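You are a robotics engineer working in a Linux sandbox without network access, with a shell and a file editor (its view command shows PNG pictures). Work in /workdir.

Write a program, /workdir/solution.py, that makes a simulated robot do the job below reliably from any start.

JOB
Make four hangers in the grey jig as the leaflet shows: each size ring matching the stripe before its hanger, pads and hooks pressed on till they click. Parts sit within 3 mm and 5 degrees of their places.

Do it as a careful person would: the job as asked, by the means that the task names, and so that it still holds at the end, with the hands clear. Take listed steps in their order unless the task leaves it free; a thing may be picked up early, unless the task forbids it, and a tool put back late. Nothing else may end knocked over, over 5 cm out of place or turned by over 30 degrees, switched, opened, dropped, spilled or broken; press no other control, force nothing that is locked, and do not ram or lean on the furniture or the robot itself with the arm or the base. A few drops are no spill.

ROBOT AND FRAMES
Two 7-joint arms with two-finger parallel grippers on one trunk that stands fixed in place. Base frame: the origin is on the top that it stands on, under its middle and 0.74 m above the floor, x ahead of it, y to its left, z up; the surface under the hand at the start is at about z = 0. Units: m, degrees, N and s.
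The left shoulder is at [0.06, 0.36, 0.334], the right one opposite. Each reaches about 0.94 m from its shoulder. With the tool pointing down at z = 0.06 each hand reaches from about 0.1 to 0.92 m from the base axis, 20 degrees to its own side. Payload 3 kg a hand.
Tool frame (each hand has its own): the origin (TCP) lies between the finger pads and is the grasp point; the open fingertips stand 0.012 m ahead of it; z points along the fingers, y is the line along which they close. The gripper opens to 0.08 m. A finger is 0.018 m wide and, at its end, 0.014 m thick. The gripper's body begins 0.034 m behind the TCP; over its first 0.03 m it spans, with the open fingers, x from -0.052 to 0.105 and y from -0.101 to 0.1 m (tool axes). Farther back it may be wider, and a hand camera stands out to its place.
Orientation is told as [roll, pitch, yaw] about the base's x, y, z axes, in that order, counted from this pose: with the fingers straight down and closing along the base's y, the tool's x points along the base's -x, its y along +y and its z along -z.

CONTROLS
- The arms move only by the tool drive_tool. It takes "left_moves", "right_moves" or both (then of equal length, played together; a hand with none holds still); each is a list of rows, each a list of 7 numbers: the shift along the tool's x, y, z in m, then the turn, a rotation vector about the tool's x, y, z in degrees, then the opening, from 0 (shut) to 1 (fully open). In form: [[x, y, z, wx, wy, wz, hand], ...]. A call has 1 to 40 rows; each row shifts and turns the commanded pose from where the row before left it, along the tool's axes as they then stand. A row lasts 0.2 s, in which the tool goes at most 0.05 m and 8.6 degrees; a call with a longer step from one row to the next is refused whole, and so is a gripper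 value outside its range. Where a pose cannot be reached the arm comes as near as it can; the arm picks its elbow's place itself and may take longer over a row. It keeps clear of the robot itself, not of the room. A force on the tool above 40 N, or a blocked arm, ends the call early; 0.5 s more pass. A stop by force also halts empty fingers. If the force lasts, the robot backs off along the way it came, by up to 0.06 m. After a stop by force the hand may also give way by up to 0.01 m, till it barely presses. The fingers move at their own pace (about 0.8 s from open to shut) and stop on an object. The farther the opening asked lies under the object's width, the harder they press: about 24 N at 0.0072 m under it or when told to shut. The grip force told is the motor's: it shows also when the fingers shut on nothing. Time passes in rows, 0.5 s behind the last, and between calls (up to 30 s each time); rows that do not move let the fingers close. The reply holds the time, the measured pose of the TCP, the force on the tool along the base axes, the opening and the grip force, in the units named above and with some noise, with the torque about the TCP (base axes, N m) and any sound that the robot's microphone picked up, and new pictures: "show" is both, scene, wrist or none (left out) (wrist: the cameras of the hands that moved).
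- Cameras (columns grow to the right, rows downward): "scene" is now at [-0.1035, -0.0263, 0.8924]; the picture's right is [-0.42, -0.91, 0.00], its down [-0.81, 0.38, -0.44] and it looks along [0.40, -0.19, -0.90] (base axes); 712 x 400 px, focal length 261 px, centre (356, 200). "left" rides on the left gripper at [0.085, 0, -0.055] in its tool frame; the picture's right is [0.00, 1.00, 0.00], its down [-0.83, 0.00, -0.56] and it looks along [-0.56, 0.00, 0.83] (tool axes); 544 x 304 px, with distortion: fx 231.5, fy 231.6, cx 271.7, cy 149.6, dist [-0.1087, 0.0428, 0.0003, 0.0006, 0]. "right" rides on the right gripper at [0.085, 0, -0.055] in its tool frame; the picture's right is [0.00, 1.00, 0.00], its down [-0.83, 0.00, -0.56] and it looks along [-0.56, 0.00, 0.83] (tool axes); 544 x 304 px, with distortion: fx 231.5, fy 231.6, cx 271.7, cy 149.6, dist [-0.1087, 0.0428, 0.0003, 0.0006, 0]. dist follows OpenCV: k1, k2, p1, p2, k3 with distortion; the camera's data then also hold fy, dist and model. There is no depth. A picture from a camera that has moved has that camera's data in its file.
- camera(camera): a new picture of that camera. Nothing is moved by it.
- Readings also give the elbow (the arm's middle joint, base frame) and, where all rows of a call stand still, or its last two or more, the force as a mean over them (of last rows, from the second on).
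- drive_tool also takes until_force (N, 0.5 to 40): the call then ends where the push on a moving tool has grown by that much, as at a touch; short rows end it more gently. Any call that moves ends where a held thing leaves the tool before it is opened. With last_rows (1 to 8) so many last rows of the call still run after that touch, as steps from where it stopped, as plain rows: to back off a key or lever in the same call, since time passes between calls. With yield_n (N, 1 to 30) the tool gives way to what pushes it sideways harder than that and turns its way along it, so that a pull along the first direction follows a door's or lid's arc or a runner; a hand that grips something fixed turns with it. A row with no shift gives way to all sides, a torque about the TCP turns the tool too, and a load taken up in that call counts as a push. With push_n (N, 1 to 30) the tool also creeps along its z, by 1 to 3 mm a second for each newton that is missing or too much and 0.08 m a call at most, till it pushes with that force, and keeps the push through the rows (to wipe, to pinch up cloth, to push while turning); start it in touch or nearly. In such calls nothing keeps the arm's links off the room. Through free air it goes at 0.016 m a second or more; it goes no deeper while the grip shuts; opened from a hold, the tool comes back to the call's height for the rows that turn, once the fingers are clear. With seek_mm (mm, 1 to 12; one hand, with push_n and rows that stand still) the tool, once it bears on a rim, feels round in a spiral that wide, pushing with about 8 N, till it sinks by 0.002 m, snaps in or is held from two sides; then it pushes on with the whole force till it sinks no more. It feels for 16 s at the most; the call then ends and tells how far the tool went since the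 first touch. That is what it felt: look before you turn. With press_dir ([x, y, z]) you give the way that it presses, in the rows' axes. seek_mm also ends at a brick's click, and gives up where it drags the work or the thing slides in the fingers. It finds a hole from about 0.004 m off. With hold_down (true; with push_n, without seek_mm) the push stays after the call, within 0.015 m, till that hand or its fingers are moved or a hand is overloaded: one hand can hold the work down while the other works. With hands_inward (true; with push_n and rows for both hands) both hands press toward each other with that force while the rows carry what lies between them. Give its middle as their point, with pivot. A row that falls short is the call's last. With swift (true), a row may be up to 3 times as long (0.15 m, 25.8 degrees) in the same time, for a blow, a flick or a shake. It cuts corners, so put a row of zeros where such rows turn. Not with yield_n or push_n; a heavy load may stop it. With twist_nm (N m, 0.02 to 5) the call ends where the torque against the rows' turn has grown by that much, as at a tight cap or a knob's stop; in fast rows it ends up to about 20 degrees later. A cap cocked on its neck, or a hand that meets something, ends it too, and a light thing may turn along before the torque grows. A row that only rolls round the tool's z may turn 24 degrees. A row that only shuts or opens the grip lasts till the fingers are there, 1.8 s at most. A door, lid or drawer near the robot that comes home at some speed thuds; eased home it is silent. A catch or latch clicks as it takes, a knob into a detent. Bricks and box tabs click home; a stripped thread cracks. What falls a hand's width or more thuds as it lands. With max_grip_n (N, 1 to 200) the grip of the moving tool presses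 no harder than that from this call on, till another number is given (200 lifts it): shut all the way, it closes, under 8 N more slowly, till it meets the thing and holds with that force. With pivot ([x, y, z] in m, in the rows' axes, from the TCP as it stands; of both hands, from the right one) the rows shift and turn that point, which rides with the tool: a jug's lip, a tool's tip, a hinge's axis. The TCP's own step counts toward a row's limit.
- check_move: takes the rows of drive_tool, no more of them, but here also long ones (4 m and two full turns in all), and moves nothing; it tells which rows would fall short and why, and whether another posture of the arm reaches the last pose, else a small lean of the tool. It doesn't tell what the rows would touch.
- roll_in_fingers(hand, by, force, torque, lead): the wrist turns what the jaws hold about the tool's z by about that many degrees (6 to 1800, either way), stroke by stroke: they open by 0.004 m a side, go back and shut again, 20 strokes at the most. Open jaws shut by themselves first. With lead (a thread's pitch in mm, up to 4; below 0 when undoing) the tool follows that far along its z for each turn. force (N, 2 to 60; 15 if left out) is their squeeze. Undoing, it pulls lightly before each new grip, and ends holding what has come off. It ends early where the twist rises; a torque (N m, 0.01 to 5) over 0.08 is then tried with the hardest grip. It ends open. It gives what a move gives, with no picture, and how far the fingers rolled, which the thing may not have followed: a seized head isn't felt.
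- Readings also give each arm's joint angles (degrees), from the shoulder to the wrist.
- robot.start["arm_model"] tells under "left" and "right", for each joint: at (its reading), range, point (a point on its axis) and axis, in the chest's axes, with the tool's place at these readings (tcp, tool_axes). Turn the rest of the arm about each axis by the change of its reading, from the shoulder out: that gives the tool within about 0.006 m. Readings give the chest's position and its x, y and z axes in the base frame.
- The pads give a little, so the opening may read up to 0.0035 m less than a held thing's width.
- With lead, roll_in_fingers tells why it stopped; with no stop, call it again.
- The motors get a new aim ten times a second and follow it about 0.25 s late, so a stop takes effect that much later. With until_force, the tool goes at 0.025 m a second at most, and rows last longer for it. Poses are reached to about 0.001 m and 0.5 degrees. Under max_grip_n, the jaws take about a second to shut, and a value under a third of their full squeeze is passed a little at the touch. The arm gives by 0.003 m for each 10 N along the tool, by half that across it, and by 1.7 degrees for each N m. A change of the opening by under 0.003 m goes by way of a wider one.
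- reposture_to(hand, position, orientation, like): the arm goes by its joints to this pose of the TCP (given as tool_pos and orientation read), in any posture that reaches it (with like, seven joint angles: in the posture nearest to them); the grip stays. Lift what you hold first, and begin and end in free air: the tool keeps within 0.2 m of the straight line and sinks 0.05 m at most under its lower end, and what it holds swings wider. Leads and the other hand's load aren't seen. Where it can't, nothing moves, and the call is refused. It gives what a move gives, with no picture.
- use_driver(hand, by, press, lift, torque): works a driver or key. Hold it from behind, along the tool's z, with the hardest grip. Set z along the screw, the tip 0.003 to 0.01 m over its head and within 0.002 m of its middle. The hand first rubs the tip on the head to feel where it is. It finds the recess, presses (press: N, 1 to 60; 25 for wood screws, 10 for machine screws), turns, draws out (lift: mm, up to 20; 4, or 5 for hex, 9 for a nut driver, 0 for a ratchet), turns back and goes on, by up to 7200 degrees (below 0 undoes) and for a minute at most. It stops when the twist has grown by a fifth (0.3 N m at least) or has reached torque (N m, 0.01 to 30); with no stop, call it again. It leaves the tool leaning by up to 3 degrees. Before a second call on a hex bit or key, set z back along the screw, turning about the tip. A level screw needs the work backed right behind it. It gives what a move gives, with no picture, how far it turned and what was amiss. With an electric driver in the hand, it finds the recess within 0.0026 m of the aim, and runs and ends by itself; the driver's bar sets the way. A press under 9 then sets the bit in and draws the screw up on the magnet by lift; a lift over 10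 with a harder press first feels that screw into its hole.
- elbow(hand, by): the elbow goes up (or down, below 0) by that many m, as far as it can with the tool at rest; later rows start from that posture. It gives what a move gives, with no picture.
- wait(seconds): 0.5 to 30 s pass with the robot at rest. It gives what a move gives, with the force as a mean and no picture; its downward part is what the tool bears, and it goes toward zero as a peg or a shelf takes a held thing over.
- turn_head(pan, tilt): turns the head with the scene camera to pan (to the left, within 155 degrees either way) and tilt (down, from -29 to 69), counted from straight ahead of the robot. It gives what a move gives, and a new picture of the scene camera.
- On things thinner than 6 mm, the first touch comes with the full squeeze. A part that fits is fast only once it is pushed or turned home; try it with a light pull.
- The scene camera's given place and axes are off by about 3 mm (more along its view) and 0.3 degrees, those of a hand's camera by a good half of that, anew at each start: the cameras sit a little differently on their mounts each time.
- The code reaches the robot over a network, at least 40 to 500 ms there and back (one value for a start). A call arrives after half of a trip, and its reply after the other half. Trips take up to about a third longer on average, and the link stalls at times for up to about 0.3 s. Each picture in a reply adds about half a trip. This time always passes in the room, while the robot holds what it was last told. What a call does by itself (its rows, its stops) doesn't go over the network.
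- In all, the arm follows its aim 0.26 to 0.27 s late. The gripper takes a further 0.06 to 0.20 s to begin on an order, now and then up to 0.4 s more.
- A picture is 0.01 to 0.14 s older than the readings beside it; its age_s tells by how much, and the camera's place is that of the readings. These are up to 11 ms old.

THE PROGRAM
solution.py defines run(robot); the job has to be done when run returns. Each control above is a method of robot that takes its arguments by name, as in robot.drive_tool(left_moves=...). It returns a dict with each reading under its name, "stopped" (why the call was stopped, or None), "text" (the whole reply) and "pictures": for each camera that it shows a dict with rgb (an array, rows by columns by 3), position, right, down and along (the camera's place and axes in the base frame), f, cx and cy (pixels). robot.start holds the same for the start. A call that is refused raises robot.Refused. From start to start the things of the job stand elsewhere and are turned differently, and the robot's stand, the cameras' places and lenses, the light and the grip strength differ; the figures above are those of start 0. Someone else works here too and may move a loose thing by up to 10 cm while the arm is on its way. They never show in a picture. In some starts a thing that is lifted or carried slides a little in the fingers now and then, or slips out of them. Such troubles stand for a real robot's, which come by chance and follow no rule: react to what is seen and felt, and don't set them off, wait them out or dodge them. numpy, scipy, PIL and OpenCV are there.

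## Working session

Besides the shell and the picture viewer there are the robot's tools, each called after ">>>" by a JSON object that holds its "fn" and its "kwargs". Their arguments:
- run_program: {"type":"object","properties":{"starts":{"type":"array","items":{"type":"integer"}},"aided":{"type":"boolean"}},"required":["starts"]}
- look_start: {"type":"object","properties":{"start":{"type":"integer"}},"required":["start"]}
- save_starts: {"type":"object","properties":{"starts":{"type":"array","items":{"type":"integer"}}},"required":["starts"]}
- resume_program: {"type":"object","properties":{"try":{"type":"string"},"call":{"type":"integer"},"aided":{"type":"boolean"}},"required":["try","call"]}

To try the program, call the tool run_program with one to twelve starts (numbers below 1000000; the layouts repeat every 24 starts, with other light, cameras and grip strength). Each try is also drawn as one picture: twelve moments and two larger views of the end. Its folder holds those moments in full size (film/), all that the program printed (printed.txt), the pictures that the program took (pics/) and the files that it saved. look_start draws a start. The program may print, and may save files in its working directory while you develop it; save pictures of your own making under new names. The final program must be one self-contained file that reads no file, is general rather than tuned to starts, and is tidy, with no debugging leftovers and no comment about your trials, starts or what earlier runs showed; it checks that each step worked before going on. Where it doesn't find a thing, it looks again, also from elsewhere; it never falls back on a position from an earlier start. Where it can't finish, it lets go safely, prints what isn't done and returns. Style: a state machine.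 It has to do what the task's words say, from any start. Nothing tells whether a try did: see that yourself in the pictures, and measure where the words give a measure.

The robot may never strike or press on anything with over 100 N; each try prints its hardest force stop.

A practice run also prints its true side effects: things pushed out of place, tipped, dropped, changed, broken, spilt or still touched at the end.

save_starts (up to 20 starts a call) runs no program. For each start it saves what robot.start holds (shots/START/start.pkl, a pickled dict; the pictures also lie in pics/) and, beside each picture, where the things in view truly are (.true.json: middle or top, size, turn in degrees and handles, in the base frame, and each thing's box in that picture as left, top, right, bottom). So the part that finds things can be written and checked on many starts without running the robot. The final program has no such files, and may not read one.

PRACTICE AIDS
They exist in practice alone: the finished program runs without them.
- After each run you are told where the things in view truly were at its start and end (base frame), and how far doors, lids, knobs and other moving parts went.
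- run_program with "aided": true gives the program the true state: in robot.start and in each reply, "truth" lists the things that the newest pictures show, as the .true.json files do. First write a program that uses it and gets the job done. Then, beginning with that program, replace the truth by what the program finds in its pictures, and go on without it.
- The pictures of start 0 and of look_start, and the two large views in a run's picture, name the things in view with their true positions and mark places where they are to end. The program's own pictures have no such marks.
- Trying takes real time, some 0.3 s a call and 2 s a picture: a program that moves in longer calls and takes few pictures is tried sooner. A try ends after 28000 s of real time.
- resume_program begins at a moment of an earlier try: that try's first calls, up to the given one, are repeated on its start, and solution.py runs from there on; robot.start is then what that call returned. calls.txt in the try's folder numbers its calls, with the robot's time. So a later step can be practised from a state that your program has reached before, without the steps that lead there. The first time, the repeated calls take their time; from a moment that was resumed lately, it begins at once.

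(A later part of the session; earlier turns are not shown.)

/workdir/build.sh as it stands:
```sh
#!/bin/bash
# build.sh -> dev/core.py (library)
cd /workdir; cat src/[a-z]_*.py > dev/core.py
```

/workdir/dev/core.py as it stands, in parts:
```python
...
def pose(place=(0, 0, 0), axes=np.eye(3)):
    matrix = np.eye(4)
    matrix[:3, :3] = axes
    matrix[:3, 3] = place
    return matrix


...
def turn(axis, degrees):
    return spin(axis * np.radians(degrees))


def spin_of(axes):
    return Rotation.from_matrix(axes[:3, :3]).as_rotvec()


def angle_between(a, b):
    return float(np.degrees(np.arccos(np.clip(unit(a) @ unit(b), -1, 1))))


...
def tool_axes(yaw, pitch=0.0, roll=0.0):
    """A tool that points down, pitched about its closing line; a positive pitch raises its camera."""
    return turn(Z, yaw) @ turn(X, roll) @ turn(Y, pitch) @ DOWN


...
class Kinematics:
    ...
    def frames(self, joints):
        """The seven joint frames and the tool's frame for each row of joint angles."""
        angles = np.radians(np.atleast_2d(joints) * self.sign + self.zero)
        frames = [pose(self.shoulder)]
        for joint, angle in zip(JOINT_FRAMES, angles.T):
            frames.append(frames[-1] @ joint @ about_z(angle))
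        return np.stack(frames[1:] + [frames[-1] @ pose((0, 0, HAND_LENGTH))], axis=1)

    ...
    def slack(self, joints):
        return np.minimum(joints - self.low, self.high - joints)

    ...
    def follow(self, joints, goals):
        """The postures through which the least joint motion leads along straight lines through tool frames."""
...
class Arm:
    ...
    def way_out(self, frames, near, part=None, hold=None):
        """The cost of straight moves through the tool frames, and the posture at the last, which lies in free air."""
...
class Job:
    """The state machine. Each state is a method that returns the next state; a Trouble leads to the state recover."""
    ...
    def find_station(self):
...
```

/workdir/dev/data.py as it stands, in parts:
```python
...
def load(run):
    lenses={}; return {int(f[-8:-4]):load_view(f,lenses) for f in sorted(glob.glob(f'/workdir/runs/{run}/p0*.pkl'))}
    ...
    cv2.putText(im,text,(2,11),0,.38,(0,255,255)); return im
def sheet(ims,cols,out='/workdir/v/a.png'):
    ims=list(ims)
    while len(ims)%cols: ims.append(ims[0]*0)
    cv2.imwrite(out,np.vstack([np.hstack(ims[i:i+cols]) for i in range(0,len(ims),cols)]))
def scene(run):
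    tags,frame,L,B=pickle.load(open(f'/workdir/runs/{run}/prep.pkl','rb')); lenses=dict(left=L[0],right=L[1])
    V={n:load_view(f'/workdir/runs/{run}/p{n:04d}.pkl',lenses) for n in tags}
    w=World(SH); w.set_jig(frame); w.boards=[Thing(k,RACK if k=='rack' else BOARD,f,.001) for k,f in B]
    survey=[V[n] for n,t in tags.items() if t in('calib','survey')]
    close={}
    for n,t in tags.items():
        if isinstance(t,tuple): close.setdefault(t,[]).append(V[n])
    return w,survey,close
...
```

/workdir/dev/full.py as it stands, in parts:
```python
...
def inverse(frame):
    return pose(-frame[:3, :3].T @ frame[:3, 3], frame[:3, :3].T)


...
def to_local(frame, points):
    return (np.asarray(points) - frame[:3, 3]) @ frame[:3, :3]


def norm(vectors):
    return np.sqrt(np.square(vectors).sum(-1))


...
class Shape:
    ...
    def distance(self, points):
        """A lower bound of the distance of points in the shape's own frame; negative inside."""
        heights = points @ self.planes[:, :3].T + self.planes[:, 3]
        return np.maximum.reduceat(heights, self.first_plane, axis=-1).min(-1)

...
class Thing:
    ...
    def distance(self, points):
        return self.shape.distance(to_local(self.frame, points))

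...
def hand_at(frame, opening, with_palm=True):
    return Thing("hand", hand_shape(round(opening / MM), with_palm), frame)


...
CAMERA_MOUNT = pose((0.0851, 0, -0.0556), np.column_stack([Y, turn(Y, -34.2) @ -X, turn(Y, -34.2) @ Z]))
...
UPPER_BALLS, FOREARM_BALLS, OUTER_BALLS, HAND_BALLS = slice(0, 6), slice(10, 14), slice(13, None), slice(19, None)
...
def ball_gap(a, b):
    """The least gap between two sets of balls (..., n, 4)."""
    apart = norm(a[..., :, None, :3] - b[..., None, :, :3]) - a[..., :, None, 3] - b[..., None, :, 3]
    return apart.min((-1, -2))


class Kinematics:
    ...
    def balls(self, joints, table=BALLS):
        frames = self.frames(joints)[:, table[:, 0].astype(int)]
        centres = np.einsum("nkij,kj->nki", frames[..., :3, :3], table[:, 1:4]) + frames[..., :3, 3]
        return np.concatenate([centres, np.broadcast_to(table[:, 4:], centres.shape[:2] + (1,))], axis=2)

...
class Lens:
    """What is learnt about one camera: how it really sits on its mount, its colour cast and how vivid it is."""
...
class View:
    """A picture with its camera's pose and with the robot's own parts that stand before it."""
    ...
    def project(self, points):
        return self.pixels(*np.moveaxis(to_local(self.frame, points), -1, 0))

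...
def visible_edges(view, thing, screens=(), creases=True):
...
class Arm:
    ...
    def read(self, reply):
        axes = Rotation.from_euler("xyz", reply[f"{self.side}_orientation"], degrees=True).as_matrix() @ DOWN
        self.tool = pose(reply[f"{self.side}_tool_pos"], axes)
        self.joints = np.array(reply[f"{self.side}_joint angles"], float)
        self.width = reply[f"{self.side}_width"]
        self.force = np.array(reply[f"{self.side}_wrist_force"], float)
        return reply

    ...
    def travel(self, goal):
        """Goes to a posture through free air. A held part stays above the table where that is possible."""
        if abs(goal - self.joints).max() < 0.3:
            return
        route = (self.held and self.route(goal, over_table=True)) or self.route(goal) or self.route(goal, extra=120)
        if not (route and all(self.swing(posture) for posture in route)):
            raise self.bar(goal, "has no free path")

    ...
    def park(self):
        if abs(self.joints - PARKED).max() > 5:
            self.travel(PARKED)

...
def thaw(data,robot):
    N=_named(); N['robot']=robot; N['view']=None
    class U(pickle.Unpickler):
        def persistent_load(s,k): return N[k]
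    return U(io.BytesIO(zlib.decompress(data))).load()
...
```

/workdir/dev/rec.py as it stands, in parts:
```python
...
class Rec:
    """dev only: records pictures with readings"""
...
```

```bash
cd /workdir; grep -h REFUSED runs/014_start*/log.txt | cut -d' ' -f2- | cut -c1-260 | sort | uniq -c | sort -rn | head; grep -h "^[0-9]* check" runs/014_start*/log.txt | grep -v "^[0-9]* check . *$" | cut -c1-330 | head -12; grep -h "limit at" runs/014_start*/log.txt | cut -c1-200
```

```text
     56 reposture_to REFUSED it found no way there; nothing moved
362 check r        {'right hand would fall short': "row 3, 4 (row 3: the arm would meet the robot's body; short by 0.005 m and 0.0 degrees; no clear posture reaches the last pose from here; it does with the tool turned by [0.0, 15.0, 2.0] degrees about the base axes)"}
433 check r        {'right hand would fall short': "row 3, 4 (row 3: the arm would meet the robot's body; short by 0.006 m and 0.0 degrees; no clear posture reaches the last pose from here; it does with the tool turned by [0.0, 15.0, 2.0] degrees about the base axes)"}
445 check l        {'left hand would fall short': "row 1, 2, 3, 4 (row 1: the arm would meet the robot's body; short by 0.009 m and 0.0 degrees; no clear posture reaches the last pose from here; it does with the tool turned by [-8.0, 13.0, -2.0] degrees about the base axes)"}
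474 check r        {'right hand would fall short': "row 4, 5 (row 4: the arm would meet the robot's body; short by 0.006 m and 0.0 degrees; no clear posture reaches the last pose from here; it does with the tool turned by [1.0, 14.0, 6.0] degrees about the base axes)"}
580 check r        {'right hand would fall short': "row 1, 2, 3, 4 (row 1: the arm would meet the robot's body; short by 0.022 m and 0.0 degrees; no clear posture reaches the last pose from here; it does with the tool turned by [-21.0, 21.0, 4.0] degrees about the base axes)"}
260 check l        {'left hand would fall short': "row 1, 2, 3, 4 (row 1: the arm would meet the robot's body; short by 0.009 m and 0.0 degrees; no clear posture reaches the last pose from here; it does with the tool turned by [-11.0, 10.0, -2.0] degrees about the base axes)"}
480 check l        {'left hand would fall short': "row 1, 2, 3, 4 (row 1: the arm would meet the robot's body; short by 0.009 m and 0.0 degrees; no clear posture reaches the last pose from here; it does with the tool turned by [-11.0, 10.0, -2.0] degrees about the base axes)"}
543 check l        {'left hand would fall short': "row 1, 2, 3, 4 (row 1: the arm would meet the robot's body; short by 0.008 m and 0.0 degrees; no clear posture reaches the last pose from here; it does with the tool turned by [-30.0, 0.0, -1.0] degrees about the base axes)"}
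497 drive l {'until_force': 2} 810.9 [0.2994, 0.1315, 0.0221] [-0.1, -12.2, -134.9] [0.0, 0.9, 0.2] 0.0394 stopped in row 14 (left hand): the force on the tool passed its limit at 40 N (the readings a
693 drive l {'seek_mm': 4, 'push_n': 18, 'press_dir': [0.018363464191415716, -6.410040743442427e-05, 0.9998313753108703]} 1032.9 [0.2499, 0.2421, 0.0431] [0.4, -1.2, -90.0] [0.5, -0.1, 0.0] 0.0205 sto
```

```bash
cd /workdir && awk '$1>=150 && $1<=186 && $1!="#"{p=1} $1>186&&$1!="#"{p=0} p' runs/014_start3/log.txt | cut -c1-210
```

```text
150 repos r  287.7 [0.2288, -0.6524, 0.3681] [0.1, 0.0, -14.8] [-0.5, 0.0, -0.7] 0.0801  
151 repos l  293.4 [0.2889, 0.4478, 0.4639] [14.0, -16.2, 0.3] [-0.7, -0.3, 0.9] 0.0281  
152 repos l  296.6 [0.1384, 0.1671, 0.3194] [-12.2, 20.0, -56.8] [-0.5, 0.1, -0.1] 0.0281  
153 reposture_to REFUSED it found no way there; nothing moved
# TROUBLE pick the left arm has no free path pad[ 0.332 -0.374  0.016] yaw63 tilt0 c0.63 TRUE d[ 0.4 -0.4  0.5] yaw63 tilt0
# recover > choose cpu0.0 pad[ 0.332 -0.374  0.016] yaw63 tilt0 c0.63  
# choose > inspect cpu0.0 pad[ 0.303 -0.534  0.016] yaw0 tilt0 c0.61  
154 repos l  299.4 [0.2267, 0.3511, 0.344] [-8.8, 7.9, -20.8] [-0.3, -0.2, -0.1] 0.0281  
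155 repos l  301.9 [0.2293, 0.6524, 0.3687] [0.0, 0.0, 14.8] [-0.7, -0.3, 0.3] 0.0281  
156 repos r  303.9 [0.3129, -0.5337, 0.1197] [-0.1, 17.1, 0.2] [0.0, 0.6, 0.2] 0.0801  
157 camer r        {'taken': ''}
158 repos r  308.0 [0.3149, -0.5531, 0.1181] [0.1, -0.2, 120.0] [-0.7, -0.2, 0.0] 0.0801  
159 camer r        {'taken': ''}
# inspect > plan cpu1.0 pad[ 0.304 -0.533  0.014] yaw1 tilt2 c0.56 TRUE d[-0.6 -0.6  2.5] yaw-179 tilt0 
# plan > pick cpu0.7 pad[ 0.304 -0.533  0.014] yaw1 tilt2 c0.56  right w21 open37 roughFalse lean[24, 25] -> pad of hanger 1 [ 0.418 -0.06   0.03 ]
160 repos r  315.0 [0.3044, -0.5324, 0.1419] [-1.9, -24.1, 1.9] [-0.2, -0.2, -0.6] 0.0801  
161 drive r  316.7 [0.3041, -0.5321, 0.142] [-1.9, -24.2, 1.5] [0.3, 0.0, 0.1] 0.0372  
162 check r        
163 drive r  318.6 [0.3034, -0.5324, 0.0612] [-2.3, -23.7, 1.7] [-0.5, 0.9, -0.6] 0.0372  
164 camer r        {'taken': ''}
# TROUBLE pick the pad is not where it was pad[ 0.304 -0.533  0.014] yaw1 tilt2 c0.56 TRUE d[ 41.4 -24.6   2.5] yaw174 tilt0
165 drive r  321.1 [0.3034, -0.5327, 0.1413] [-1.9, -24.0, 1.7] [-0.3, 0.2, 0.0] 0.0372  
# recover > choose cpu0.0 pad[ 0.304 -0.533  0.014] yaw1 tilt2 c0.56  
# choose > inspect cpu0.0 pad[ 0.263 -0.481  0.015] yaw21 tilt2 c0.67  
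166 repos r  326.0 [0.2638, -0.5516, 0.0914] [0.0, 54.9, -90.1] [0.3, -0.6, 0.5] 0.0372  
167 camer r        {'taken': ''}
168 repos r  329.6 [0.3918, -0.2981, 0.3688] [-0.2, 0.0, 21.8] [0.6, -0.4, -0.3] 0.0372  
169 repos r  332.1 [0.2996, -0.4192, 0.091] [0.3, 55.1, 60.2] [0.3, 0.2, 0.3] 0.0372  
170 camer r        {'taken': ''}
# inspect > plan cpu1.7 pad[ 0.264 -0.48   0.016] yaw22 tilt0 c0.56 TRUE d[-98.5  -9.7  -7.5] yaw4 tilt0 
# plan > pick cpu0.4 pad[ 0.264 -0.48   0.016] yaw22 tilt0 c0.56  right w21 open37 roughFalse lean[12, 12] -> pad of hanger 1 [ 0.418 -0.06   0.03 ]
171 repos r  336.2 [0.3006, -0.4189, 0.2112] [0.1, 55.1, 60.3] [0.9, -0.3, 0.5] 0.0372  
172 repos r  340.8 [0.207, -0.4833, 0.1504] [0.2, 12.0, -158.3] [-0.3, -0.5, 1.1] 0.0372  
173 repos r  342.3 [0.2574, -0.4841, 0.0989] [0.2, 11.8, -158.3] [0.0, -0.1, -0.2] 0.0372  
174 drive r  343.4 [0.2573, -0.4838, 0.1002] [0.3, 11.9, -158.4] [0.3, 0.5, 0.1] 0.0372  
175 check r        
176 drive r  345.3 [0.2571, -0.4822, 0.0577] [-0.3, 11.9, -158.6] [0.5, -0.1, 0.2] 0.0372  
177 camer r        {'taken': ''}
178 drive r {'until_force': 4} 348.4 [0.263, -0.4811, 0.0234] [-0.1, 12.2, -158.2] [0.1, -0.1, -0.1] 0.0372  
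179 drive r  349.8 [0.263, -0.481, 0.0235] [-0.1, 12.2, -158.2] [0.3, -0.1, -0.4] 0.0206  
# pick > carry cpu0.2 pad[ 0.264 -0.48   0.016] yaw22 tilt0 c0.56  
180 drive r  352.0 [0.2582, -0.4825, 0.0992] [0.1, 12.0, -158.5] [-0.8, -0.7, -0.1] 0.0206  
181 camer r        {'taken': ''}
# check_hold > None cpu0.0 pad[ 0.258 -0.482  0.092] yaw21 tilt1 c0.56 TRUE d[-93.4  -7.5 -83. ] yaw4 tilt0 
182 repos r  354.6 [0.2585, -0.4823, 0.1496] [0.3, 12.2, -158.7] [-0.8, -0.1, -1.4] 0.0206  
183 reposture_to REFUSED it found no way there; nothing moved
# TROUBLE carry the right arm has no free path pad[ 0.258 -0.482  0.092] yaw21 tilt1 c0.56 TRUE d[-93.4  -7.5 -83. ] yaw4 tilt0
# recover > carry cpu0.2 pad[ 0.258 -0.482  0.092] yaw21 tilt1 c0.56  
184 camer r        {'taken': ''}
# check_hold > None cpu0.0 pad[ 0.259 -0.483  0.142] yaw21 tilt2 c0.56 TRUE d[ -93.9   -7.3 -133.1] yaw4 tilt0 
185 reposture_to REFUSED it found no way there; nothing moved
# TROUBLE carry the right arm has no free path pad[ 0.259 -0.483  0.142] yaw21 tilt2 c0.56 TRUE d[ -93.9   -7.3 -133.1] yaw4 tilt0
# recover > carry cpu0.2 pad[ 0.259 -0.483  0.142] yaw21 tilt2 c0.56  
186 camer r        {'taken': ''}
# check_hold > None cpu0.0 pad[ 0.259 -0.483  0.142] yaw21 tilt2 c0.56 TRUE d[ -93.9   -7.3 -133.1] yaw4 tilt0 
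```

```bash
cd /workdir && sed -n 183,184p runs/014_start3/calls.txt | cut -c1-400; ls runs/014_start3 | grep -v '^p0'; du -sh runs/014_start1; df -h . | tail -1; grep -h "^#" runs/014_start1/log.txt | grep -v "choose\|recover\|# carry\|# pick" | cut -c3-175 | sed 's/cpu[0-9.]* //; s/> [a-zA-Z]* //' | head -90
```

```text
183 356.6 s camera
184 357.7 s camera
calls.txt
film
film.png
log.txt
pics
printed.txt
solution.py
states.pkl
83M	runs/014_start1
/dev/vda        252G  2.1G   80G   3% /
find_station   
inspect body[0.346 0.445 0.051] yaw-90 tilt0 c0.53 TRUE d[ 0.4 -0.4  0. ] yaw-90 tilt0 
plan body[0.346 0.445 0.051] yaw-90 tilt0 c0.53  left w12 open21 roughFalse lean[0, 0] -> body of hanger 1 [0.418 0.14  0.012]
TROUBLE pick the left arm has no free path body[0.346 0.445 0.051] yaw-90 tilt0 c0.53 TRUE d[ 0.4 -0.4  0. ] yaw-90 tilt0
inspect body[0.39  0.445 0.051] yaw-90 tilt0 c0.48 TRUE d[ 0.  -0.2  0. ] yaw-90 tilt0 
plan body[0.39  0.445 0.051] yaw-90 tilt0 c0.48  left w12 open17 roughFalse lean[0, 0] -> body of hanger 1 [0.418 0.14  0.012]
check_hold body[0.39  0.444 0.128] yaw-90 tilt2 c0.48 TRUE d[-0.2 -0.5  0.4] yaw-90 tilt1 
check_hold body[0.418 0.139 0.091] yaw-90 tilt1 c0.48 TRUE d[-0.1 -0.2  0.4] yaw-90 tilt1 
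insert body[0.418 0.139 0.091] yaw-90 tilt1 c0.48  
inspect body[0.434 0.445 0.051] yaw-90 tilt0 c0.48 TRUE d[-0.1  0.1  0.5] yaw-90 tilt0 
plan body[0.434 0.445 0.051] yaw-90 tilt0 c0.48  left w12 open28 roughFalse lean[0, 0] -> body of hanger 2 [0.362 0.14  0.012]
check_hold body[0.433 0.445 0.13 ] yaw-90 tilt2 c0.48 TRUE d[0.7 0.4 0.2] yaw-90 tilt0 
check_hold body[0.361 0.141 0.089] yaw-90 tilt1 c0.48 TRUE d[-0.4 -0.7  0.7] yaw-90 tilt0 
insert body[0.361 0.141 0.089] yaw-90 tilt1 c0.48  
inspect body[0.302 0.445 0.051] yaw-90 tilt0 c0.40 TRUE d[0.3 0.1 0. ] yaw-90 tilt0 
plan body[0.302 0.445 0.051] yaw-90 tilt0 c0.40  right w12 open21 roughFalse lean[24, 24] -> body of hanger 3 [0.306 0.14  0.012]
check_hold body[0.304 0.413 0.127] yaw-90 tilt2 c0.40 TRUE d[ 0.4 -0.2  0.6] yaw-90 tilt0 
check_hold body[0.305 0.14  0.089] yaw-90 tilt1 c0.40 TRUE d[-0.1  0.3  0.2] yaw-90 tilt0 
insert body[0.305 0.14  0.089] yaw-90 tilt1 c0.40  
inspect body[0.345 0.443 0.051] yaw-90 tilt0 c0.53 TRUE d[0.6 0.2 0. ] yaw-90 tilt0 
plan body[0.345 0.443 0.051] yaw-90 tilt0 c0.53  left w12 open28 roughFalse lean[24, 24] -> body of hanger 4 [0.25  0.14  0.012]
check_hold body[0.344 0.441 0.13 ] yaw-89 tilt1 c0.53 TRUE d[ 0.6 -0.3 -0.5] yaw-89 tilt0 
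check_hold body[0.249 0.141 0.091] yaw90 tilt0 c0.53 TRUE d[-0.3  0.3  0.2] yaw91 tilt0 
insert body[0.249 0.141 0.091] yaw90 tilt0 c0.53  
inspect pad[ 0.17  -0.048  0.008] yaw-125 tilt0 c0.62 TRUE d[-0.2  0.7  0.5] yaw-124 tilt0 
plan pad[ 0.17  -0.048  0.008] yaw-125 tilt0 c0.62  left w21 open37 roughFalse lean[24, 24] -> pad of hanger 1 [0.418 0.24  0.03 ]
check_hold pad[ 0.169 -0.045  0.108] yaw-125 tilt1 c0.62 TRUE d[ 0.8 -0.3  0.4] yaw-125 tilt0 
check_hold pad[0.417 0.242 0.073] yaw-90 tilt2 c0.62 TRUE d[ 1.2 -0.   0.9] yaw-90 tilt0 
insert pad[0.417 0.242 0.073] yaw-90 tilt2 c0.62  
inspect pad[ 0.316 -0.091  0.016] yaw163 tilt0 c0.61 TRUE d[-0.2 -0.1  0.5] yaw-17 tilt0 
plan pad[ 0.316 -0.091  0.016] yaw163 tilt0 c0.61  right w21 open37 roughFalse lean[0, 0] -> pad of hanger 1 [0.418 0.04  0.03 ]
check_hold pad[ 0.316 -0.09   0.093] yaw163 tilt0 c0.61 TRUE d[-0.2 -0.2  0.5] yaw-16 tilt1 
check_hold pad[0.418 0.041 0.074] yaw90 tilt1 c0.61 TRUE d[-0.6  0.1  0.9] yaw-89 tilt1 
insert pad[0.418 0.041 0.074] yaw90 tilt1 c0.61  
inspect pad[ 0.438 -0.128  0.015] yaw141 tilt3 c0.57 TRUE d[-0.3 -0.7  1.6] yaw-40 tilt0 
plan pad[ 0.438 -0.128  0.015] yaw141 tilt3 c0.57  right w21 open37 roughFalse lean[3, 0] -> pad of hanger 2 [0.362 0.24  0.03 ]
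check_hold pad[ 0.434 -0.128  0.094] yaw140 tilt4 c0.57 TRUE d[ 1.9 -1.7  2.3] yaw-39 tilt3 
check_hold pad[0.364 0.245 0.074] yaw90 tilt0 c0.57 TRUE d[ 54.2  -3.8 -34.6] yaw-90 tilt0 
insert pad[0.364 0.245 0.074] yaw90 tilt0 c0.57  
inspect pad[ 0.357 -0.172  0.016] yaw-151 tilt0 c0.67 TRUE d[-0.3 -0.2  0.5] yaw29 tilt0 
plan pad[ 0.357 -0.172  0.016] yaw-151 tilt0 c0.67  right w21 open37 roughFalse lean[24, 24] -> pad of hanger 2 [0.362 0.04  0.03 ]
check_hold pad[ 0.354 -0.173  0.107] yaw-151 tilt0 c0.67 TRUE d[ 0.9  0.8 -0.1] yaw29 tilt0 
check_hold pad[0.362 0.043 0.071] yaw90 tilt0 c0.67 TRUE d[-0.4 -0.8  0.2] yaw-90 tilt0 
insert pad[0.362 0.043 0.071] yaw90 tilt0 c0.67  
inspect pad[ 0.126 -0.206  0.008] yaw-180 tilt0 c0.61 TRUE d[62.7 81.   0.5] yaw71 tilt0 
plan pad[ 0.126 -0.206  0.008] yaw-180 tilt0 c0.61  left w40 open56 roughFalse lean[12, 12] -> STAGE [ 0.26  -0.11   0.008]
TROUBLE pick the left arm cannot reach down pad[ 0.126 -0.206  0.008] yaw-180 tilt0 c0.61 TRUE d[62.7 81.   0.5] yaw71 tilt0
inspect pad[ 0.188 -0.125  0.008] yaw71 tilt0 c0.65 TRUE d[0.7 0.2 0.5] yaw71 tilt0 
plan pad[ 0.188 -0.125  0.008] yaw71 tilt0 c0.65  left w21 open30 roughFalse lean[0, 0] -> pad of hanger 3 [0.306 0.04  0.03 ]
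check_hold pad[ 0.188 -0.125  0.092] yaw71 tilt1 c0.65 TRUE d[ 0.5 -0.4  0.6] yaw71 tilt0 
check_hold pad[0.305 0.041 0.072] yaw90 tilt1 c0.65 TRUE d[ 0.6 -1.  -0.1] yaw90 tilt0 
insert pad[0.305 0.041 0.072] yaw90 tilt1 c0.65  
inspect pad[ 0.455 -0.039  0.01 ] yaw78 tilt90 c0.55 TRUE d[-0.1 -0.5  0.7] yaw-101 tilt90 
plan pad[ 0.455 -0.039  0.01 ] yaw78 tilt90 c0.55  right w40 open56 roughFalse lean[24, 50] -> STAGE [0.34  0.383 0.017]
check_hold pad[ 0.454 -0.039  0.094] yaw78 tilt90 c0.55 TRUE d[ 1.1 -0.2  0.8] yaw-102 tilt91 
check_hold pad[0.339 0.391 0.055] yaw180 tilt66 c0.55 TRUE d[0.3 0.5 1.6] yaw0 tilt65 
set_down pad[0.339 0.391 0.055] yaw180 tilt66 c0.55  
inspect pad[0.34  0.396 0.018] yaw-180 tilt90 c0.67 TRUE d[ 0.3 -0.1  0.7] yaw0 tilt90 
plan pad[0.34  0.396 0.018] yaw-180 tilt90 c0.67  left w40 open56 roughFalse lean[52, 33] -> STAGE [0.199 0.651 0.001]
check_hold pad[0.339 0.396 0.095] yaw-180 tilt90 c0.67 TRUE d[0.4 0.5 1.5] yaw0 tilt90 
check_hold pad[0.199 0.649 0.046] yaw180 tilt5 c0.67 TRUE d[ 0.4  1.8 -1.1] yaw0 tilt175 
set_down pad[0.199 0.649 0.046] yaw180 tilt5 c0.67  
inspect pad[0.2   0.652 0.008] yaw180 tilt0 c0.48 TRUE d[-0.   1.5  0.5] yaw0 tilt180 
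plan pad[0.2   0.652 0.008] yaw180 tilt0 c0.48  left w21 open37 roughFalse lean[12, 12] -> pad of hanger 4 [0.25 0.04 0.03]
check_hold pad[0.199 0.65  0.094] yaw180 tilt0 c0.48 TRUE d[-0.2 -0.5 -0.1] yaw0 tilt180 
check_hold pad[0.25  0.041 0.074] yaw90 tilt0 c0.48 TRUE d[-0.1  1.1 -0. ] yaw-90 tilt180 
TROUBLE insert the pad of hanger 4 did not go home pad[0.25  0.041 0.074] yaw90 tilt0 c0.48 TRUE d[-0.1  1.1 -0. ] yaw-90 tilt180
check_hold pad[0.248 0.043 0.089] yaw90 tilt0 c0.48 TRUE d[0.5 0.7 0.3] yaw-90 tilt180 
check_hold pad[ 0.261 -0.109  0.052] yaw90 tilt0 c0.48 TRUE d[0.5 0.3 0.4] yaw-90 tilt179 
set_down pad[ 0.261 -0.109  0.052] yaw90 tilt0 c0.48  
inspect pad[ 0.453 -0.253  0.012] yaw12 tilt14 c0.57 TRUE d[ 0.2 -0.4  1.5] yaw12 tilt14 
plan pad[ 0.453 -0.253  0.012] yaw12 tilt14 c0.57  right w21 open37 roughFalse lean[0, 14] -> pad of hanger 3 [0.306 0.24  0.03 ]
check_hold pad[ 0.458 -0.252  0.098] yaw12 tilt15 c0.57 TRUE d[-2.7 -1.2  2.6] yaw13 tilt14 
check_hold pad[0.306 0.235 0.074] yaw-90 tilt0 c0.57 TRUE d[-0.2  4.2  2.3] yaw-90 tilt2 
TROUBLE insert the pad of hanger 3 did not go home pad[0.306 0.235 0.074] yaw-90 tilt0 c0.57 TRUE d[-0.2  4.2  2.3] yaw-90 tilt2
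check_hold pad[0.305 0.235 0.086] yaw-90 tilt1 c0.57 TRUE d[-0.2  4.2  1.7] yaw-90 tilt2 
check_hold pad[ 0.319 -0.096  0.053] yaw-90 tilt1 c0.57 TRUE d[-0.4  5.8  1.6] yaw-90 tilt2 
set_down pad[ 0.319 -0.096  0.053] yaw-90 tilt1 c0.57  
inspect pad[ 0.32  -0.087  0.016] yaw90 tilt0 c0.55 TRUE d[-1.  -0.1  0.5] yaw-90 tilt0 
plan pad[ 0.32  -0.087  0.016] yaw90 tilt0 c0.55  right w21 open37 roughFalse lean[0, 0] -> pad of hanger 4 [0.25 0.04 0.03]
check_hold pad[ 0.319 -0.087  0.091] yaw89 tilt1 c0.55 TRUE d[0.  0.  0.6] yaw-91 tilt0 
check_hold pad[0.251 0.041 0.074] yaw89 tilt1 c0.55 TRUE d[-0.2 -0.1  0.3] yaw-91 tilt0 
insert pad[0.251 0.041 0.074] yaw89 tilt1 c0.55  
inspect pad[ 0.26  -0.107  0.016] yaw-90 tilt0 c0.44 TRUE d[-0.2 -0.4  0.5] yaw-89 tilt180 
plan pad[ 0.26  -0.107  0.016] yaw-90 tilt0 c0.44  right w21 open37 roughFalse lean[0, 0] -> pad of hanger 3 [0.306 0.24  0.03 ]
check_hold pad[ 0.26  -0.108  0.092] yaw-90 tilt0 c0.44 TRUE d[0.2 2.1 0.7] yaw-89 tilt179 
check_hold pad[0.306 0.242 0.072] yaw90 tilt1 c0.44 TRUE d[-0.3 -1.1  0.9] yaw91 tilt180 
TROUBLE insert the pad of hanger 3 did not go home pad[0.306 0.242 0.072] yaw90 tilt1 c0.44 TRUE d[-0.3 -1.1  0.9] yaw91 tilt180
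check_hold pad[0.305 0.241 0.084] yaw90 tilt1 c0.44 TRUE d[-0.3 -1.5  0.9] yaw90 tilt180 
check_hold pad[ 0.261 -0.109  0.049] yaw-90 tilt1 c0.44 TRUE d[0.  1.6 0.4] yaw-90 tilt179 
```

```bash
cd /workdir/dev && cat > off.py <<'E'
from full import *
import glob,os,sys,time,re
np.set_printoptions(precision=3,suppress=True,linewidth=190)
cv2.setNumThreads(1)
class Fake:
    class Refused(Exception): pass
    def __init__(s): s.swings=[]
    def reposture_to(s,hand,position,orientation,like):
        a=s.arms[hand]; s.swings.append((a,a.joints.copy(),np.array(like),a.other.joints.copy()))
        return {'stopped':None,hand+'_tool_pos':position,hand+'_orientation':orientation,hand+'_joint angles':like,hand+'_width':a.width,hand+'_wrist_force':[0,0,0]}
def states(run): return pickle.load(open(f'/workdir/runs/{run}/states.pkl','rb'))
def job_of(data):
    r=Fake(); j=thaw(data,r); r.arms={a.side:a for a in j.arms}; return j
def job_at(run,n,name=None):
    k,nm,d=[s for s in states(run) if s[0]<=n and (name is None or s[1]==name)][-1]; j=job_of(d); j.n=k; return j
def log(run): return open(f'/workdir/runs/{run}/log.txt').read().split('\n')
def view_at(run,n,job):
    d=pickle.load(open(f'/workdir/runs/{run}/p{n:04d}.pkl','rb')); d['rgb']=cv2.imdecode(d['png'],1); c=d['cam']
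    v=View(d,job.robot.arms[c].lens if c!='scene' else Lens()); v.d=d; v.side=c; v.n=n
    if c!='scene': v.tool=v.told@inverse(CAMERA_MOUNT); v.blockers.append(hand_at(v.tool,d['read'][c+'_width'],False))
    return v
def pics(run): return [int(f[-8:-4]) for f in sorted(glob.glob(f'/workdir/runs/{run}/p[0-9]*.pkl'))]
def true_of(v,kind,p,within=.03):
    T=[t for t in v.d['truth'] or [] if t['name'].endswith(kind) and norm(p-t['centre'])<within]
    return min(T,key=lambda t:norm(p-t['centre'])) if T else None
def crop(v,p,things=(),size=.11,px=240,text='',screens=()):
    c=v.project(np.array(p,float)); r=size/2*v.focus[0]/max(to_local(v.frame,p)[2],.03); s=px/(2*r)
    im=cv2.warpAffine(v.rgb[:,:,::-1],np.array([[s,0,px/2-s*c[0]],[0,s,px/2-s*c[1]]]),(px,px),flags=cv2.INTER_CUBIC)
    im=(255*(np.clip(im,0,255)/max(np.percentile(im,99),1)).clip(0,1)**.7).astype(np.uint8).copy()
    for t in things:
        e=visible_edges(v,t,[k for k in screens if k is not t])
        for q,o in zip((e.pixels-c)*s+px/2,e.outer):
            if 0<=q[0]<px-1 and 0<=q[1]<px-1: im[int(q[1]+.5),int(q[0]+.5)]=(0,255,0) if o else (255,0,255)
    cv2.putText(im,text,(2,11),0,.38,(0,255,255)); return im
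def sheet(ims,cols,out='/workdir/v/a.png'):
    ims=list(ims)
    while len(ims)%cols: ims.append(ims[0]*0)
    cv2.imwrite(out,np.vstack([np.hstack(ims[i:i+cols]) for i in range(0,len(ims),cols)]))
def runs(prefix): return sorted((os.path.basename(r) for r in glob.glob(f'/workdir/runs/{prefix}_*')),key=lambda r:int(r.split('start')[1]))
E
cat > a1.py <<'E'
from off import *
def gaps(a,Q,oq):
    B=a.kinematics.balls(Q); out=[]
    for m in a.world.mounts:
        g=(m.distance(B[:,5:,:3])-B[:,5:,3]); out.append(f"{g.min()*1000:4.0f}/{5+g.min(0).argmin():<2}")
    out+=[f"{x.min()*1000:4.0f}" for x in(ball_gap(B,a.other.kinematics.balls(oq)),ball_gap(B[:,UPPER_BALLS],B[:,OUTER_BALLS]),ball_gap(B[:,FOREARM_BALLS],B[:,HAND_BALLS]))]
    return ' '.join(out)
ok=[]
for run in runs('014'):
    L=log(run); ref={int(l.split()[0]) for l in L if 'REFUSED' in l}; seen=set()
    for n,name,d in states(run):
        if name not in('pick','carry'): continue
        j=job_of(d); a=j.arm
        if name=='carry':
            if a.way_back: a.joints=j.picking.posture; n+=1
            n+=1
        try: a.other.park(); a.travel((j.picking if name=='pick' else j.placing).posture)
        except Trouble: print(run,n,'planner'); continue
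        for k,(b,q0,q1,oq) in enumerate(j.robot.swings,n+1):
            P=np.linspace(q0,q1,30); s=f"{run[-2:]} {k} {b.side[0]} end {gaps(b,P[-1:],oq)} | path {gaps(b,P,oq)} {q1.round().astype(int)}"
            if k in ref:
                if str(q1.round(-1)) not in seen: print(s)
                seen.add(str(q1.round(-1))); break
            ok.append((float(gaps(b,P,oq).split('/')[0]),s))
print('accepted'); [print(s) for _,s in sorted(ok)[:8]]
E
export OMP_NUM_THREADS=1 OPENBLAS_NUM_THREADS=1; python a1.py
```

```text
t0 211 r end  134/14  365/21  149/11  332  125  111 | path  134/14  365/21  107/5   280  125  105 [ -17   16   56  150  -33   25 -202]
t0 228 r end   13/8   308/7    91/5   205  221  133 | path   13/8   307/7    63/5   200  160  133 [-84 -76   5 144 -11  65  28]
t0 249 r end  119/23  462/23   24/33  360   43   97 | path  116/23  462/23   24/33  360   41   97 [  69    5  -48  165 -152  -24    9]
t0 379 r end  118/23  461/23   25/33  368   62  100 | path  115/23  461/23   25/33  368   62  100 [  49    5  -27  164 -156  -23   14]
t0 389 l end   78/8   118/5    21/21   43  285  118 | path   78/8   118/5    21/21   43  152  116 [ 81  35  -2 109  45  24 100]
t0 401 r end  296/5   566/6    31/37  429   48  113 | path  282/14  566/6    31/37  429   48  113 [ 28   8 -53 163   5  80  -9]
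t0 410 l end   93/14  117/5    21/21   43  293  127 | path   93/14  117/5    21/21   43  167  123 [ 65  36  14 111  27  19 111]
t0 420 r end  120/33  452/15   31/23  399   15   98 | path  117/21  452/15   31/23  399   15   93 [-50  29  92 166 138 -28 -81]
t0 460 l end  145/8    92/5    36/39   35  332   95 | path  128/23   65/5    36/39   35   88   94 [  59   46   20   89   11   55 -113]
t0 537 l end   84/14  119/5    29/35   38  292  143 | path   84/14   80/21   29/35   38   58  108 [ 67  35  13 115  20  11 -47]
t0 592 l end  127/8    93/5    81/39   59  332   91 | path  127/8    93/5    81/39   36  268   89 [  65   45    7   84   20   61 -120]
t0 604 l end   91/8    91/5    72/39   46  326   92 | path   91/8    91/5    72/39   36  257   88 [  76   46   -6   84   31   62 -126]
t1 48 l end  323/5   112/11  674/5   443   59  123 | path  319/5    60/5   674/5   439   59  109 [-146   35  113  170  -56   40  -69]
t1 525 l end  263/22  127/24  609/5   474   97  104 | path   54/24  127/24  212/22  135   97  104 [ -61    8   38  159 -113  -16   -7]
t1 597 l end  193/18  100/34  491/21  399  117   96 | path   50/26  100/34   91/34   79  117   96 [  34    0  -24  152 -154  -28 -103]
t1 647 r end  191/24  289/24  155/12  223  207  146 | path  133/17  289/24   38/13  223   16  102 [  62   -7  -10  144  -32   40 -137]
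t1 741 l end  269/8    57/12  533/8   396   43  109 | path  269/8    31/21  533/8   396   20   91 [-35  -5  34 166  78   8 -95]
t1 743 l end  286/5   120/11  573/5   442  124  123 | path  286/5    30/21  573/5   442   38   90 [-39  -4 -30 164  -2  32   6]
t1 745 l end  286/5   120/11  576/5   442  114  121 | path  286/5    30/21  575/5   442   38   90 [-26  -5 -44 164  -5  32   8]
t1 747 l end  286/5   121/11  569/5   439  150  125 | path  286/5    30/21  569/5   439   32   90 [-66  -3  -2 164   2  32   3]
t3 153 l end  111/8    72/5   110/23   74  357  140 | path  111/8    62/21  110/23   62   63  105 [ 67  61   5  57  -5  62 -45]
t3 183 r end  224/23  414/23  123/5   347  145  109 | path  193/14  414/23   71/24  347   44  109 [ -64   32   99  145  -37   39 -207]
t3 185 r end  289/5   567/5   121/11  446  102  155 | path  272/5   556/5    67/12  431   52   96 [-126   -5   55  164   33   28   33]
t3 187 r end  288/5   567/5   121/11  447  121  153 | path  272/5   559/5    66/12  431   58   96 [-106   -4   34  164   29   27   36]
t3 189 r end  291/5   567/5   119/11  442   93  151 | path  270/5   550/5    69/12  429   46   97 [-143   -9   73  163   40   31   28]
t3 191 r end  292/5   572/5   121/11  452  143  136 | path  272/5   560/5    66/12  431   58   98 [-99  -2  27 162   9  32  10]
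t3 193 r end  293/5   572/5   121/11  452  129  135 | path  272/5   560/5    66/12  431   58   98 [-111   -3   39  162   10   32    9]
t3 195 r end  292/5   572/5    51/12  452   33  127 | path  272/5   560/5    49/13  431   33  111 [ -99   -2   14  170  -61    1 -114]
t3 197 r end  292/5   572/5    51/12  453   51  126 | path  272/5   560/5    49/12  431   48  111 [ -85   -2    0  170  -63    1 -113]
t3 199 r end  291/5   572/5   119/11  452  134  114 | path  272/5   560/5    65/12  431   58   99 [-82  -2  11 162  -9  31 -17]
t3 201 r end  292/5   571/5   118/11  451  110  113 | path  272/5   560/5    65/12  431   58  100 [-109   -3   39  162   -6   31  -19]
t3 203 r end  299/5   579/5   118/11  460  162  115 | path  272/5   560/5    66/12  431   58   99 [-70   0   0 159  -9  32 -16]
t3 205 r end  284/5   564/5    63/12  444   55  105 | path  272/5   560/5    53/13  431   51  105 [-85  -4   8 169 -47  13 -76]
t3 207 r end  283/5   572/5    59/12  449   55  103 | path  272/5   560/5    57/13  431   46  103 [-37  -5 -41 168 -55  16 -70]
t3 209 r end  283/5   570/5    59/12  447   71  104 | path  272/5   560/5    56/13  431   58  104 [-51  -4 -26 168 -53  15 -72]
t3 211 r end  286/5   568/5   102/12  448  102  102 | path  272/5   560/5    63/12  431   58  101 [-74  -4   2 165 -28  25 -45]
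t3 213 r end  286/5   565/5   106/12  446   85  101 | path  272/5   560/5    63/12  431   58  101 [-90  -4  19 166 -25  24 -47]
t3 215 r end  286/5   572/5    97/12  450  114  102 | path  272/5   560/5    64/12  431   58  101 [-46  -4 -26 165 -32  26 -43]
t3 217 r end  335/5   616/5   154/5   496  218  129 | path  272/5   560/5    72/24  431   58   94 [-75  10  23 149  19  25  65]
t3 219 r end  334/5   613/5   154/5   485  234  131 | path  272/5   560/5    72/24  431   58   94 [-63   9  12 148  24  26  62]
t3 221 r end  338/5   620/5   153/5   502  201  125 | path  272/5   560/5    72/24  431   58   94 [-90  11  37 149  12  24  70]
t3 223 r end  278/5   563/5   113/12  441  121  129 | path  272/5   560/5    57/13  431   58   93 [-63  -6 -10 169  -4  16  66]
t3 225 r end  277/5   566/5   104/12  443  103  126 | path  272/5   560/5    56/13  431   58   93 [-49  -6 -26 169 -10  16  70]
t3 227 r end  336/5   618/5   133/11  500  116  129 | path  272/5   560/5    72/24  431   58  111 [ -88   11   30  155  -34    5 -160]
accepted
t1 155 l end   17/33  139/11  227/33  208  139  116 | path   14/33  133/11  171/34  133  139  101 [   2   10   64  156  -11   23 -167]
t1 156 l end   22/33  119/5   201/21  180  138  134 | path   15/33  119/5   194/21  180  138  116 [ -17   34   69  155  -58   10 -201]
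t1 650 r end   47/31  345/21   69/24  312   75  123 | path   17/21  329/21   69/24  275   75   88 [  45    2   13  162 -142  -17 -114]
t1 599 l end   99/33  147/5   164/21  153  228  109 | path   19/23  147/5    90/34   79  228  101 [ 70  17  -3 137  30  25  85]
t1 165 l end  154/24  144/12  372/23  298  144  136 | path   22/33  119/5   200/21  179  138  101 [-17 -12  66 154  18  29 -57]
t1 684 l end  221/16  156/5   497/16  369  169  109 | path   22/21  149/5    82/23   70  169  102 [ 141    6 -127  148 -100   10   15]
t1 274 l end  112/33  148/11  312/21  288  158  144 | path   23/33  142/5    95/21   98  158  139 [   3    8   46  155  -17   20 -205]
t1 675 l end   28/21  149/5    82/23   70  264  102 | path   26/21  146/5    82/23   70  229  102 [ 74  16  11 139  -7  26  45]
```

```bash
cd /workdir/dev && cat > a2.py <<'E'
from off import *
R=[]
for run in runs('014'):
    L=log(run); ref={int(l.split()[0]) for l in L if 'REFUSED' in l}
    for n,name,d in states(run):
        if name not in('pick','carry'): continue
        j=job_of(d); a=j.arm
        if name=='carry':
            if a.way_back: a.joints=j.picking.posture; n+=1
            n+=1
        try: a.other.park(); a.travel((j.picking if name=='pick' else j.placing).posture)
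        except Trouble: continue
        for k,(b,q0,q1,oq) in enumerate(j.robot.swings,n+1):
            R.append((run[-2:],k,b.side,q0,q1,k in ref,name=='carry'))
            if k in ref: break
pickle.dump(R,open('/tmp/sw.pkl','wb'))
E
cat > a3.py <<'E'
from off import *
R=pickle.load(open('/tmp/sw.pkl','rb')); j=job_at('014_start0',100)
def show(r):
    run,k,s,q0,q1,ref,held=r; K=j.robot.arms[s].kinematics; F=K.frames(np.linspace(q0,q1,40)); P=F[:,7,:3,3]
    print(run,k,s[0],'REF' if ref else 'ok ','H'*held,q0.round().astype(int),q1.round().astype(int),'dev',norm(P-np.linspace(P[0],P[-1],40)).max().round(2),'sink',(P[[0,-1],2].min()-P[:,2].min()).round(3),'zmin',P[:,2].min().round(2),'tilt',round(max(angle_between(f,-Z) for f in F[:,7,:3,2])))
for r in R:
    if r[5] and (r[0],r[1]) in {('t0',211),('t1',48),('t1',525),('t1',597),('t1',647),('t1',741),('t1',743),('t3',153),('t3',183),('t3',185),('t3',203),('t3',217),('t0',592)}: show(r)
for r in sorted([r for r in R if not r[5]],key=lambda r:-abs(r[3]-r[4]).max())[:12]: show(r)
E
export OMP_NUM_THREADS=1 OPENBLAS_NUM_THREADS=1; python a2.py; python a3.py
```

```text
t0 211 r REF H [  39  -40    0  150    0   70 -202] [ -17   16   56  150  -33   25 -202] dev 0.07 sink 0.0 zmin 0.1 tilt 18
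t0 592 l REF  [ 47 -21  15 125  27  80 -85] [  65   45    7   84   20   61 -120] dev 0.06 sink 0.0 zmin 0.12 tilt 25
t1 48 l REF  [-152   57  133  165  -41   68  -74] [-146   35  113  170  -56   40  -69] dev 0.01 sink 0.0 zmin 0.14 tilt 0
t1 525 l REF H [ 48 -14  30 157 -33  25 -19] [ -61    8   38  159 -113  -16   -7] dev 0.12 sink 0.0 zmin 0.12 tilt 27
t1 597 l REF H [ 81  16  -4 137 -25  25 -81] [  34    0  -24  152 -154  -28 -103] dev 0.13 sink 0.0 zmin 0.1 tilt 27
t1 647 r REF H [ 78 -13 -51 172 -65  22 -63] [  62   -7  -10  144  -32   40 -137] dev 0.04 sink 0.0 zmin 0.1 tilt 21
t1 741 l REF H [-110    7   57  164  154  -25 -178] [-35  -5  34 166  78   8 -95] dev 0.1 sink 0.007 zmin 0.09 tilt 17
t1 743 l REF H [-107    7   54  164  154  -25 -177] [-39  -4 -30 164  -2  32   6] dev 0.11 sink 0.012 zmin 0.09 tilt 14
t3 153 l REF  [ 36 -54  17 161  21  95 -14] [ 67  61   5  57  -5  62 -45] dev 0.16 sink 0.0 zmin 0.1 tilt 23
t3 183 r REF H [ -70   -8   17  162 -148  -26 -104] [ -64   32   99  145  -37   39 -207] dev 0.16 sink 0.034 zmin 0.12 tilt 21
t3 185 r REF H [ -58   -8    6  162 -150  -25 -101] [-126   -5   55  164   33   28   33] dev 0.14 sink 0.0 zmin 0.1 tilt 24
t3 203 r REF H [ -58   -8    6  162 -150  -25 -101] [-70   0   0 159  -9  32 -16] dev 0.13 sink 0.0 zmin 0.1 tilt 24
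t3 217 r REF H [ -58   -8    6  162 -150  -25 -101] [-75  10  23 149  19  25  65] dev 0.12 sink 0.0 zmin 0.1 tilt 25
t1 304 r ok  H [  44  -40    0  150    0   70 -109] [49 58 33 83 65 -3 81] dev 0.14 sink 0.0 zmin 0.11 tilt 50
t0 152 r ok   [-29 -14  17 169  13  41   6] [ -33   -7   18  167   19   43 -169] dev 0.0 sink 0.0 zmin 0.1 tilt 24
t3 160 r ok   [  22  -22  -72  167  -48   29 -124] [  30  -24  -61  163  126  -12 -161] dev 0.09 sink 0.0 zmin 0.12 tilt 34
t1 599 l ok  H [ 76  16   1 137 -28  26 -80] [ 70  17  -3 137  30  25  85] dev 0.0 sink 0.001 zmin 0.1 tilt 12
t1 439 r ok   [-17 -30  85 162  58  36 104] [  7  -7  50 169  19  16 -51] dev 0.02 sink 0.0 zmin 0.1 tilt 1
t0 210 r ok  H [-66   5   9 156  -2  19 -54] [  39  -40    0  150    0   70 -202] dev 0.15 sink 0.0 zmin 0.1 tilt 2
t1 498 r ok  H [ 76  12 -13 144 -20  65 -13] [   7    6   32  151   23   55 -158] dev 0.02 sink 0.008 zmin 0.1 tilt 44
t1 165 l ok  H [ -17   34   69  155  -58   10 -201] [-17 -12  66 154  18  29 -57] dev 0.04 sink 0.01 zmin 0.11 tilt 24
t1 684 l ok  H [ 74  16  11 139  -7  26  45] [ 141    6 -127  148 -100   10   15] dev 0.11 sink 0.0 zmin 0.1 tilt 40
t1 203 r ok   [ 34   4  -1 152   1  24  32] [   5    9   25  151   -8   19 -103] dev 0.0 sink 0.0 zmin 0.1 tilt 3
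t3 100 l ok   [  56  -14  -17  166   -8   28 -164] [ 77 -18 -43 169 -28  28 -29] dev 0.0 sink 0.0 zmin 0.14 tilt 0
t0 101 l ok   [  56  -14  -17  166   -9   28 -163] [ 77 -18 -43 169 -28  28 -29] dev 0.0 sink 0.0 zmin 0.14 tilt 0
```

```bash
cd /workdir && cat > dev/e6.py <<'E'
def run(robot):
    robot=Rec(robot); rng=np.random.default_rng(int(robot.start['pictures']['scene']['rgb'].sum()))
    job=Job(robot); job.find_station(); out=[]
    for a in job.arms: a.park()
    for a,s in zip(job.arms,(1,-1)):
        a.other.park()
        for yaw0 in(-20,-160):
            c,q=a.way_out([pose((.36,s*.15,.25),tool_axes(s*yaw0))],a.joints); a.travel(q); t0=_time.time(); n=0
            while _time.time()-t0<50 and n<70:
                o=np.array([(0,0,0),(0,0,0),(.06,s*.36,0),(.06,s*.36,0),(.06,-s*.36,0)][rng.integers(5)])
                d=turn(Z,rng.uniform(-100,100))[:,0]; z=rng.choice([.012,.012,.06,.11,.16]); R=tool_axes(s*yaw0+rng.uniform(-110,110),rng.choice([0,0,0,-24,24,-35,35,50]))
                F=[pose(o+.3*d+z*Z,R),pose(o+.06*d+z*Z,R)]; P=a.kinematics.follow(a.joints,F[:1])
                if P is None or a.kinematics.slack(P).min()<5: continue
                B=a.kinematics.balls(P)[:,6:]
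                if min((m.distance(B[...,:3])-B[...,3]).min() for m in job.world.mounts)<.04: continue
                rows=[]; here=a.tool
                for f in F: D=inverse(here)@f; rows.append([*D[:3,3],*np.degrees(spin_of(D)),1]); here=f
                r=robot.check_move(**{a.side+'_moves':np.array(rows).tolist()}); n+=1
                out.append((a.side,a.joints,F,r.get(a.side+' hand would fall short')))
    pickle.dump(out,open('keep.pkl','wb')); print(len(out))
E
./build.sh; cat dev/core.py dev/rec.py dev/e6.py > solution.py
```

```text
(no output)
```

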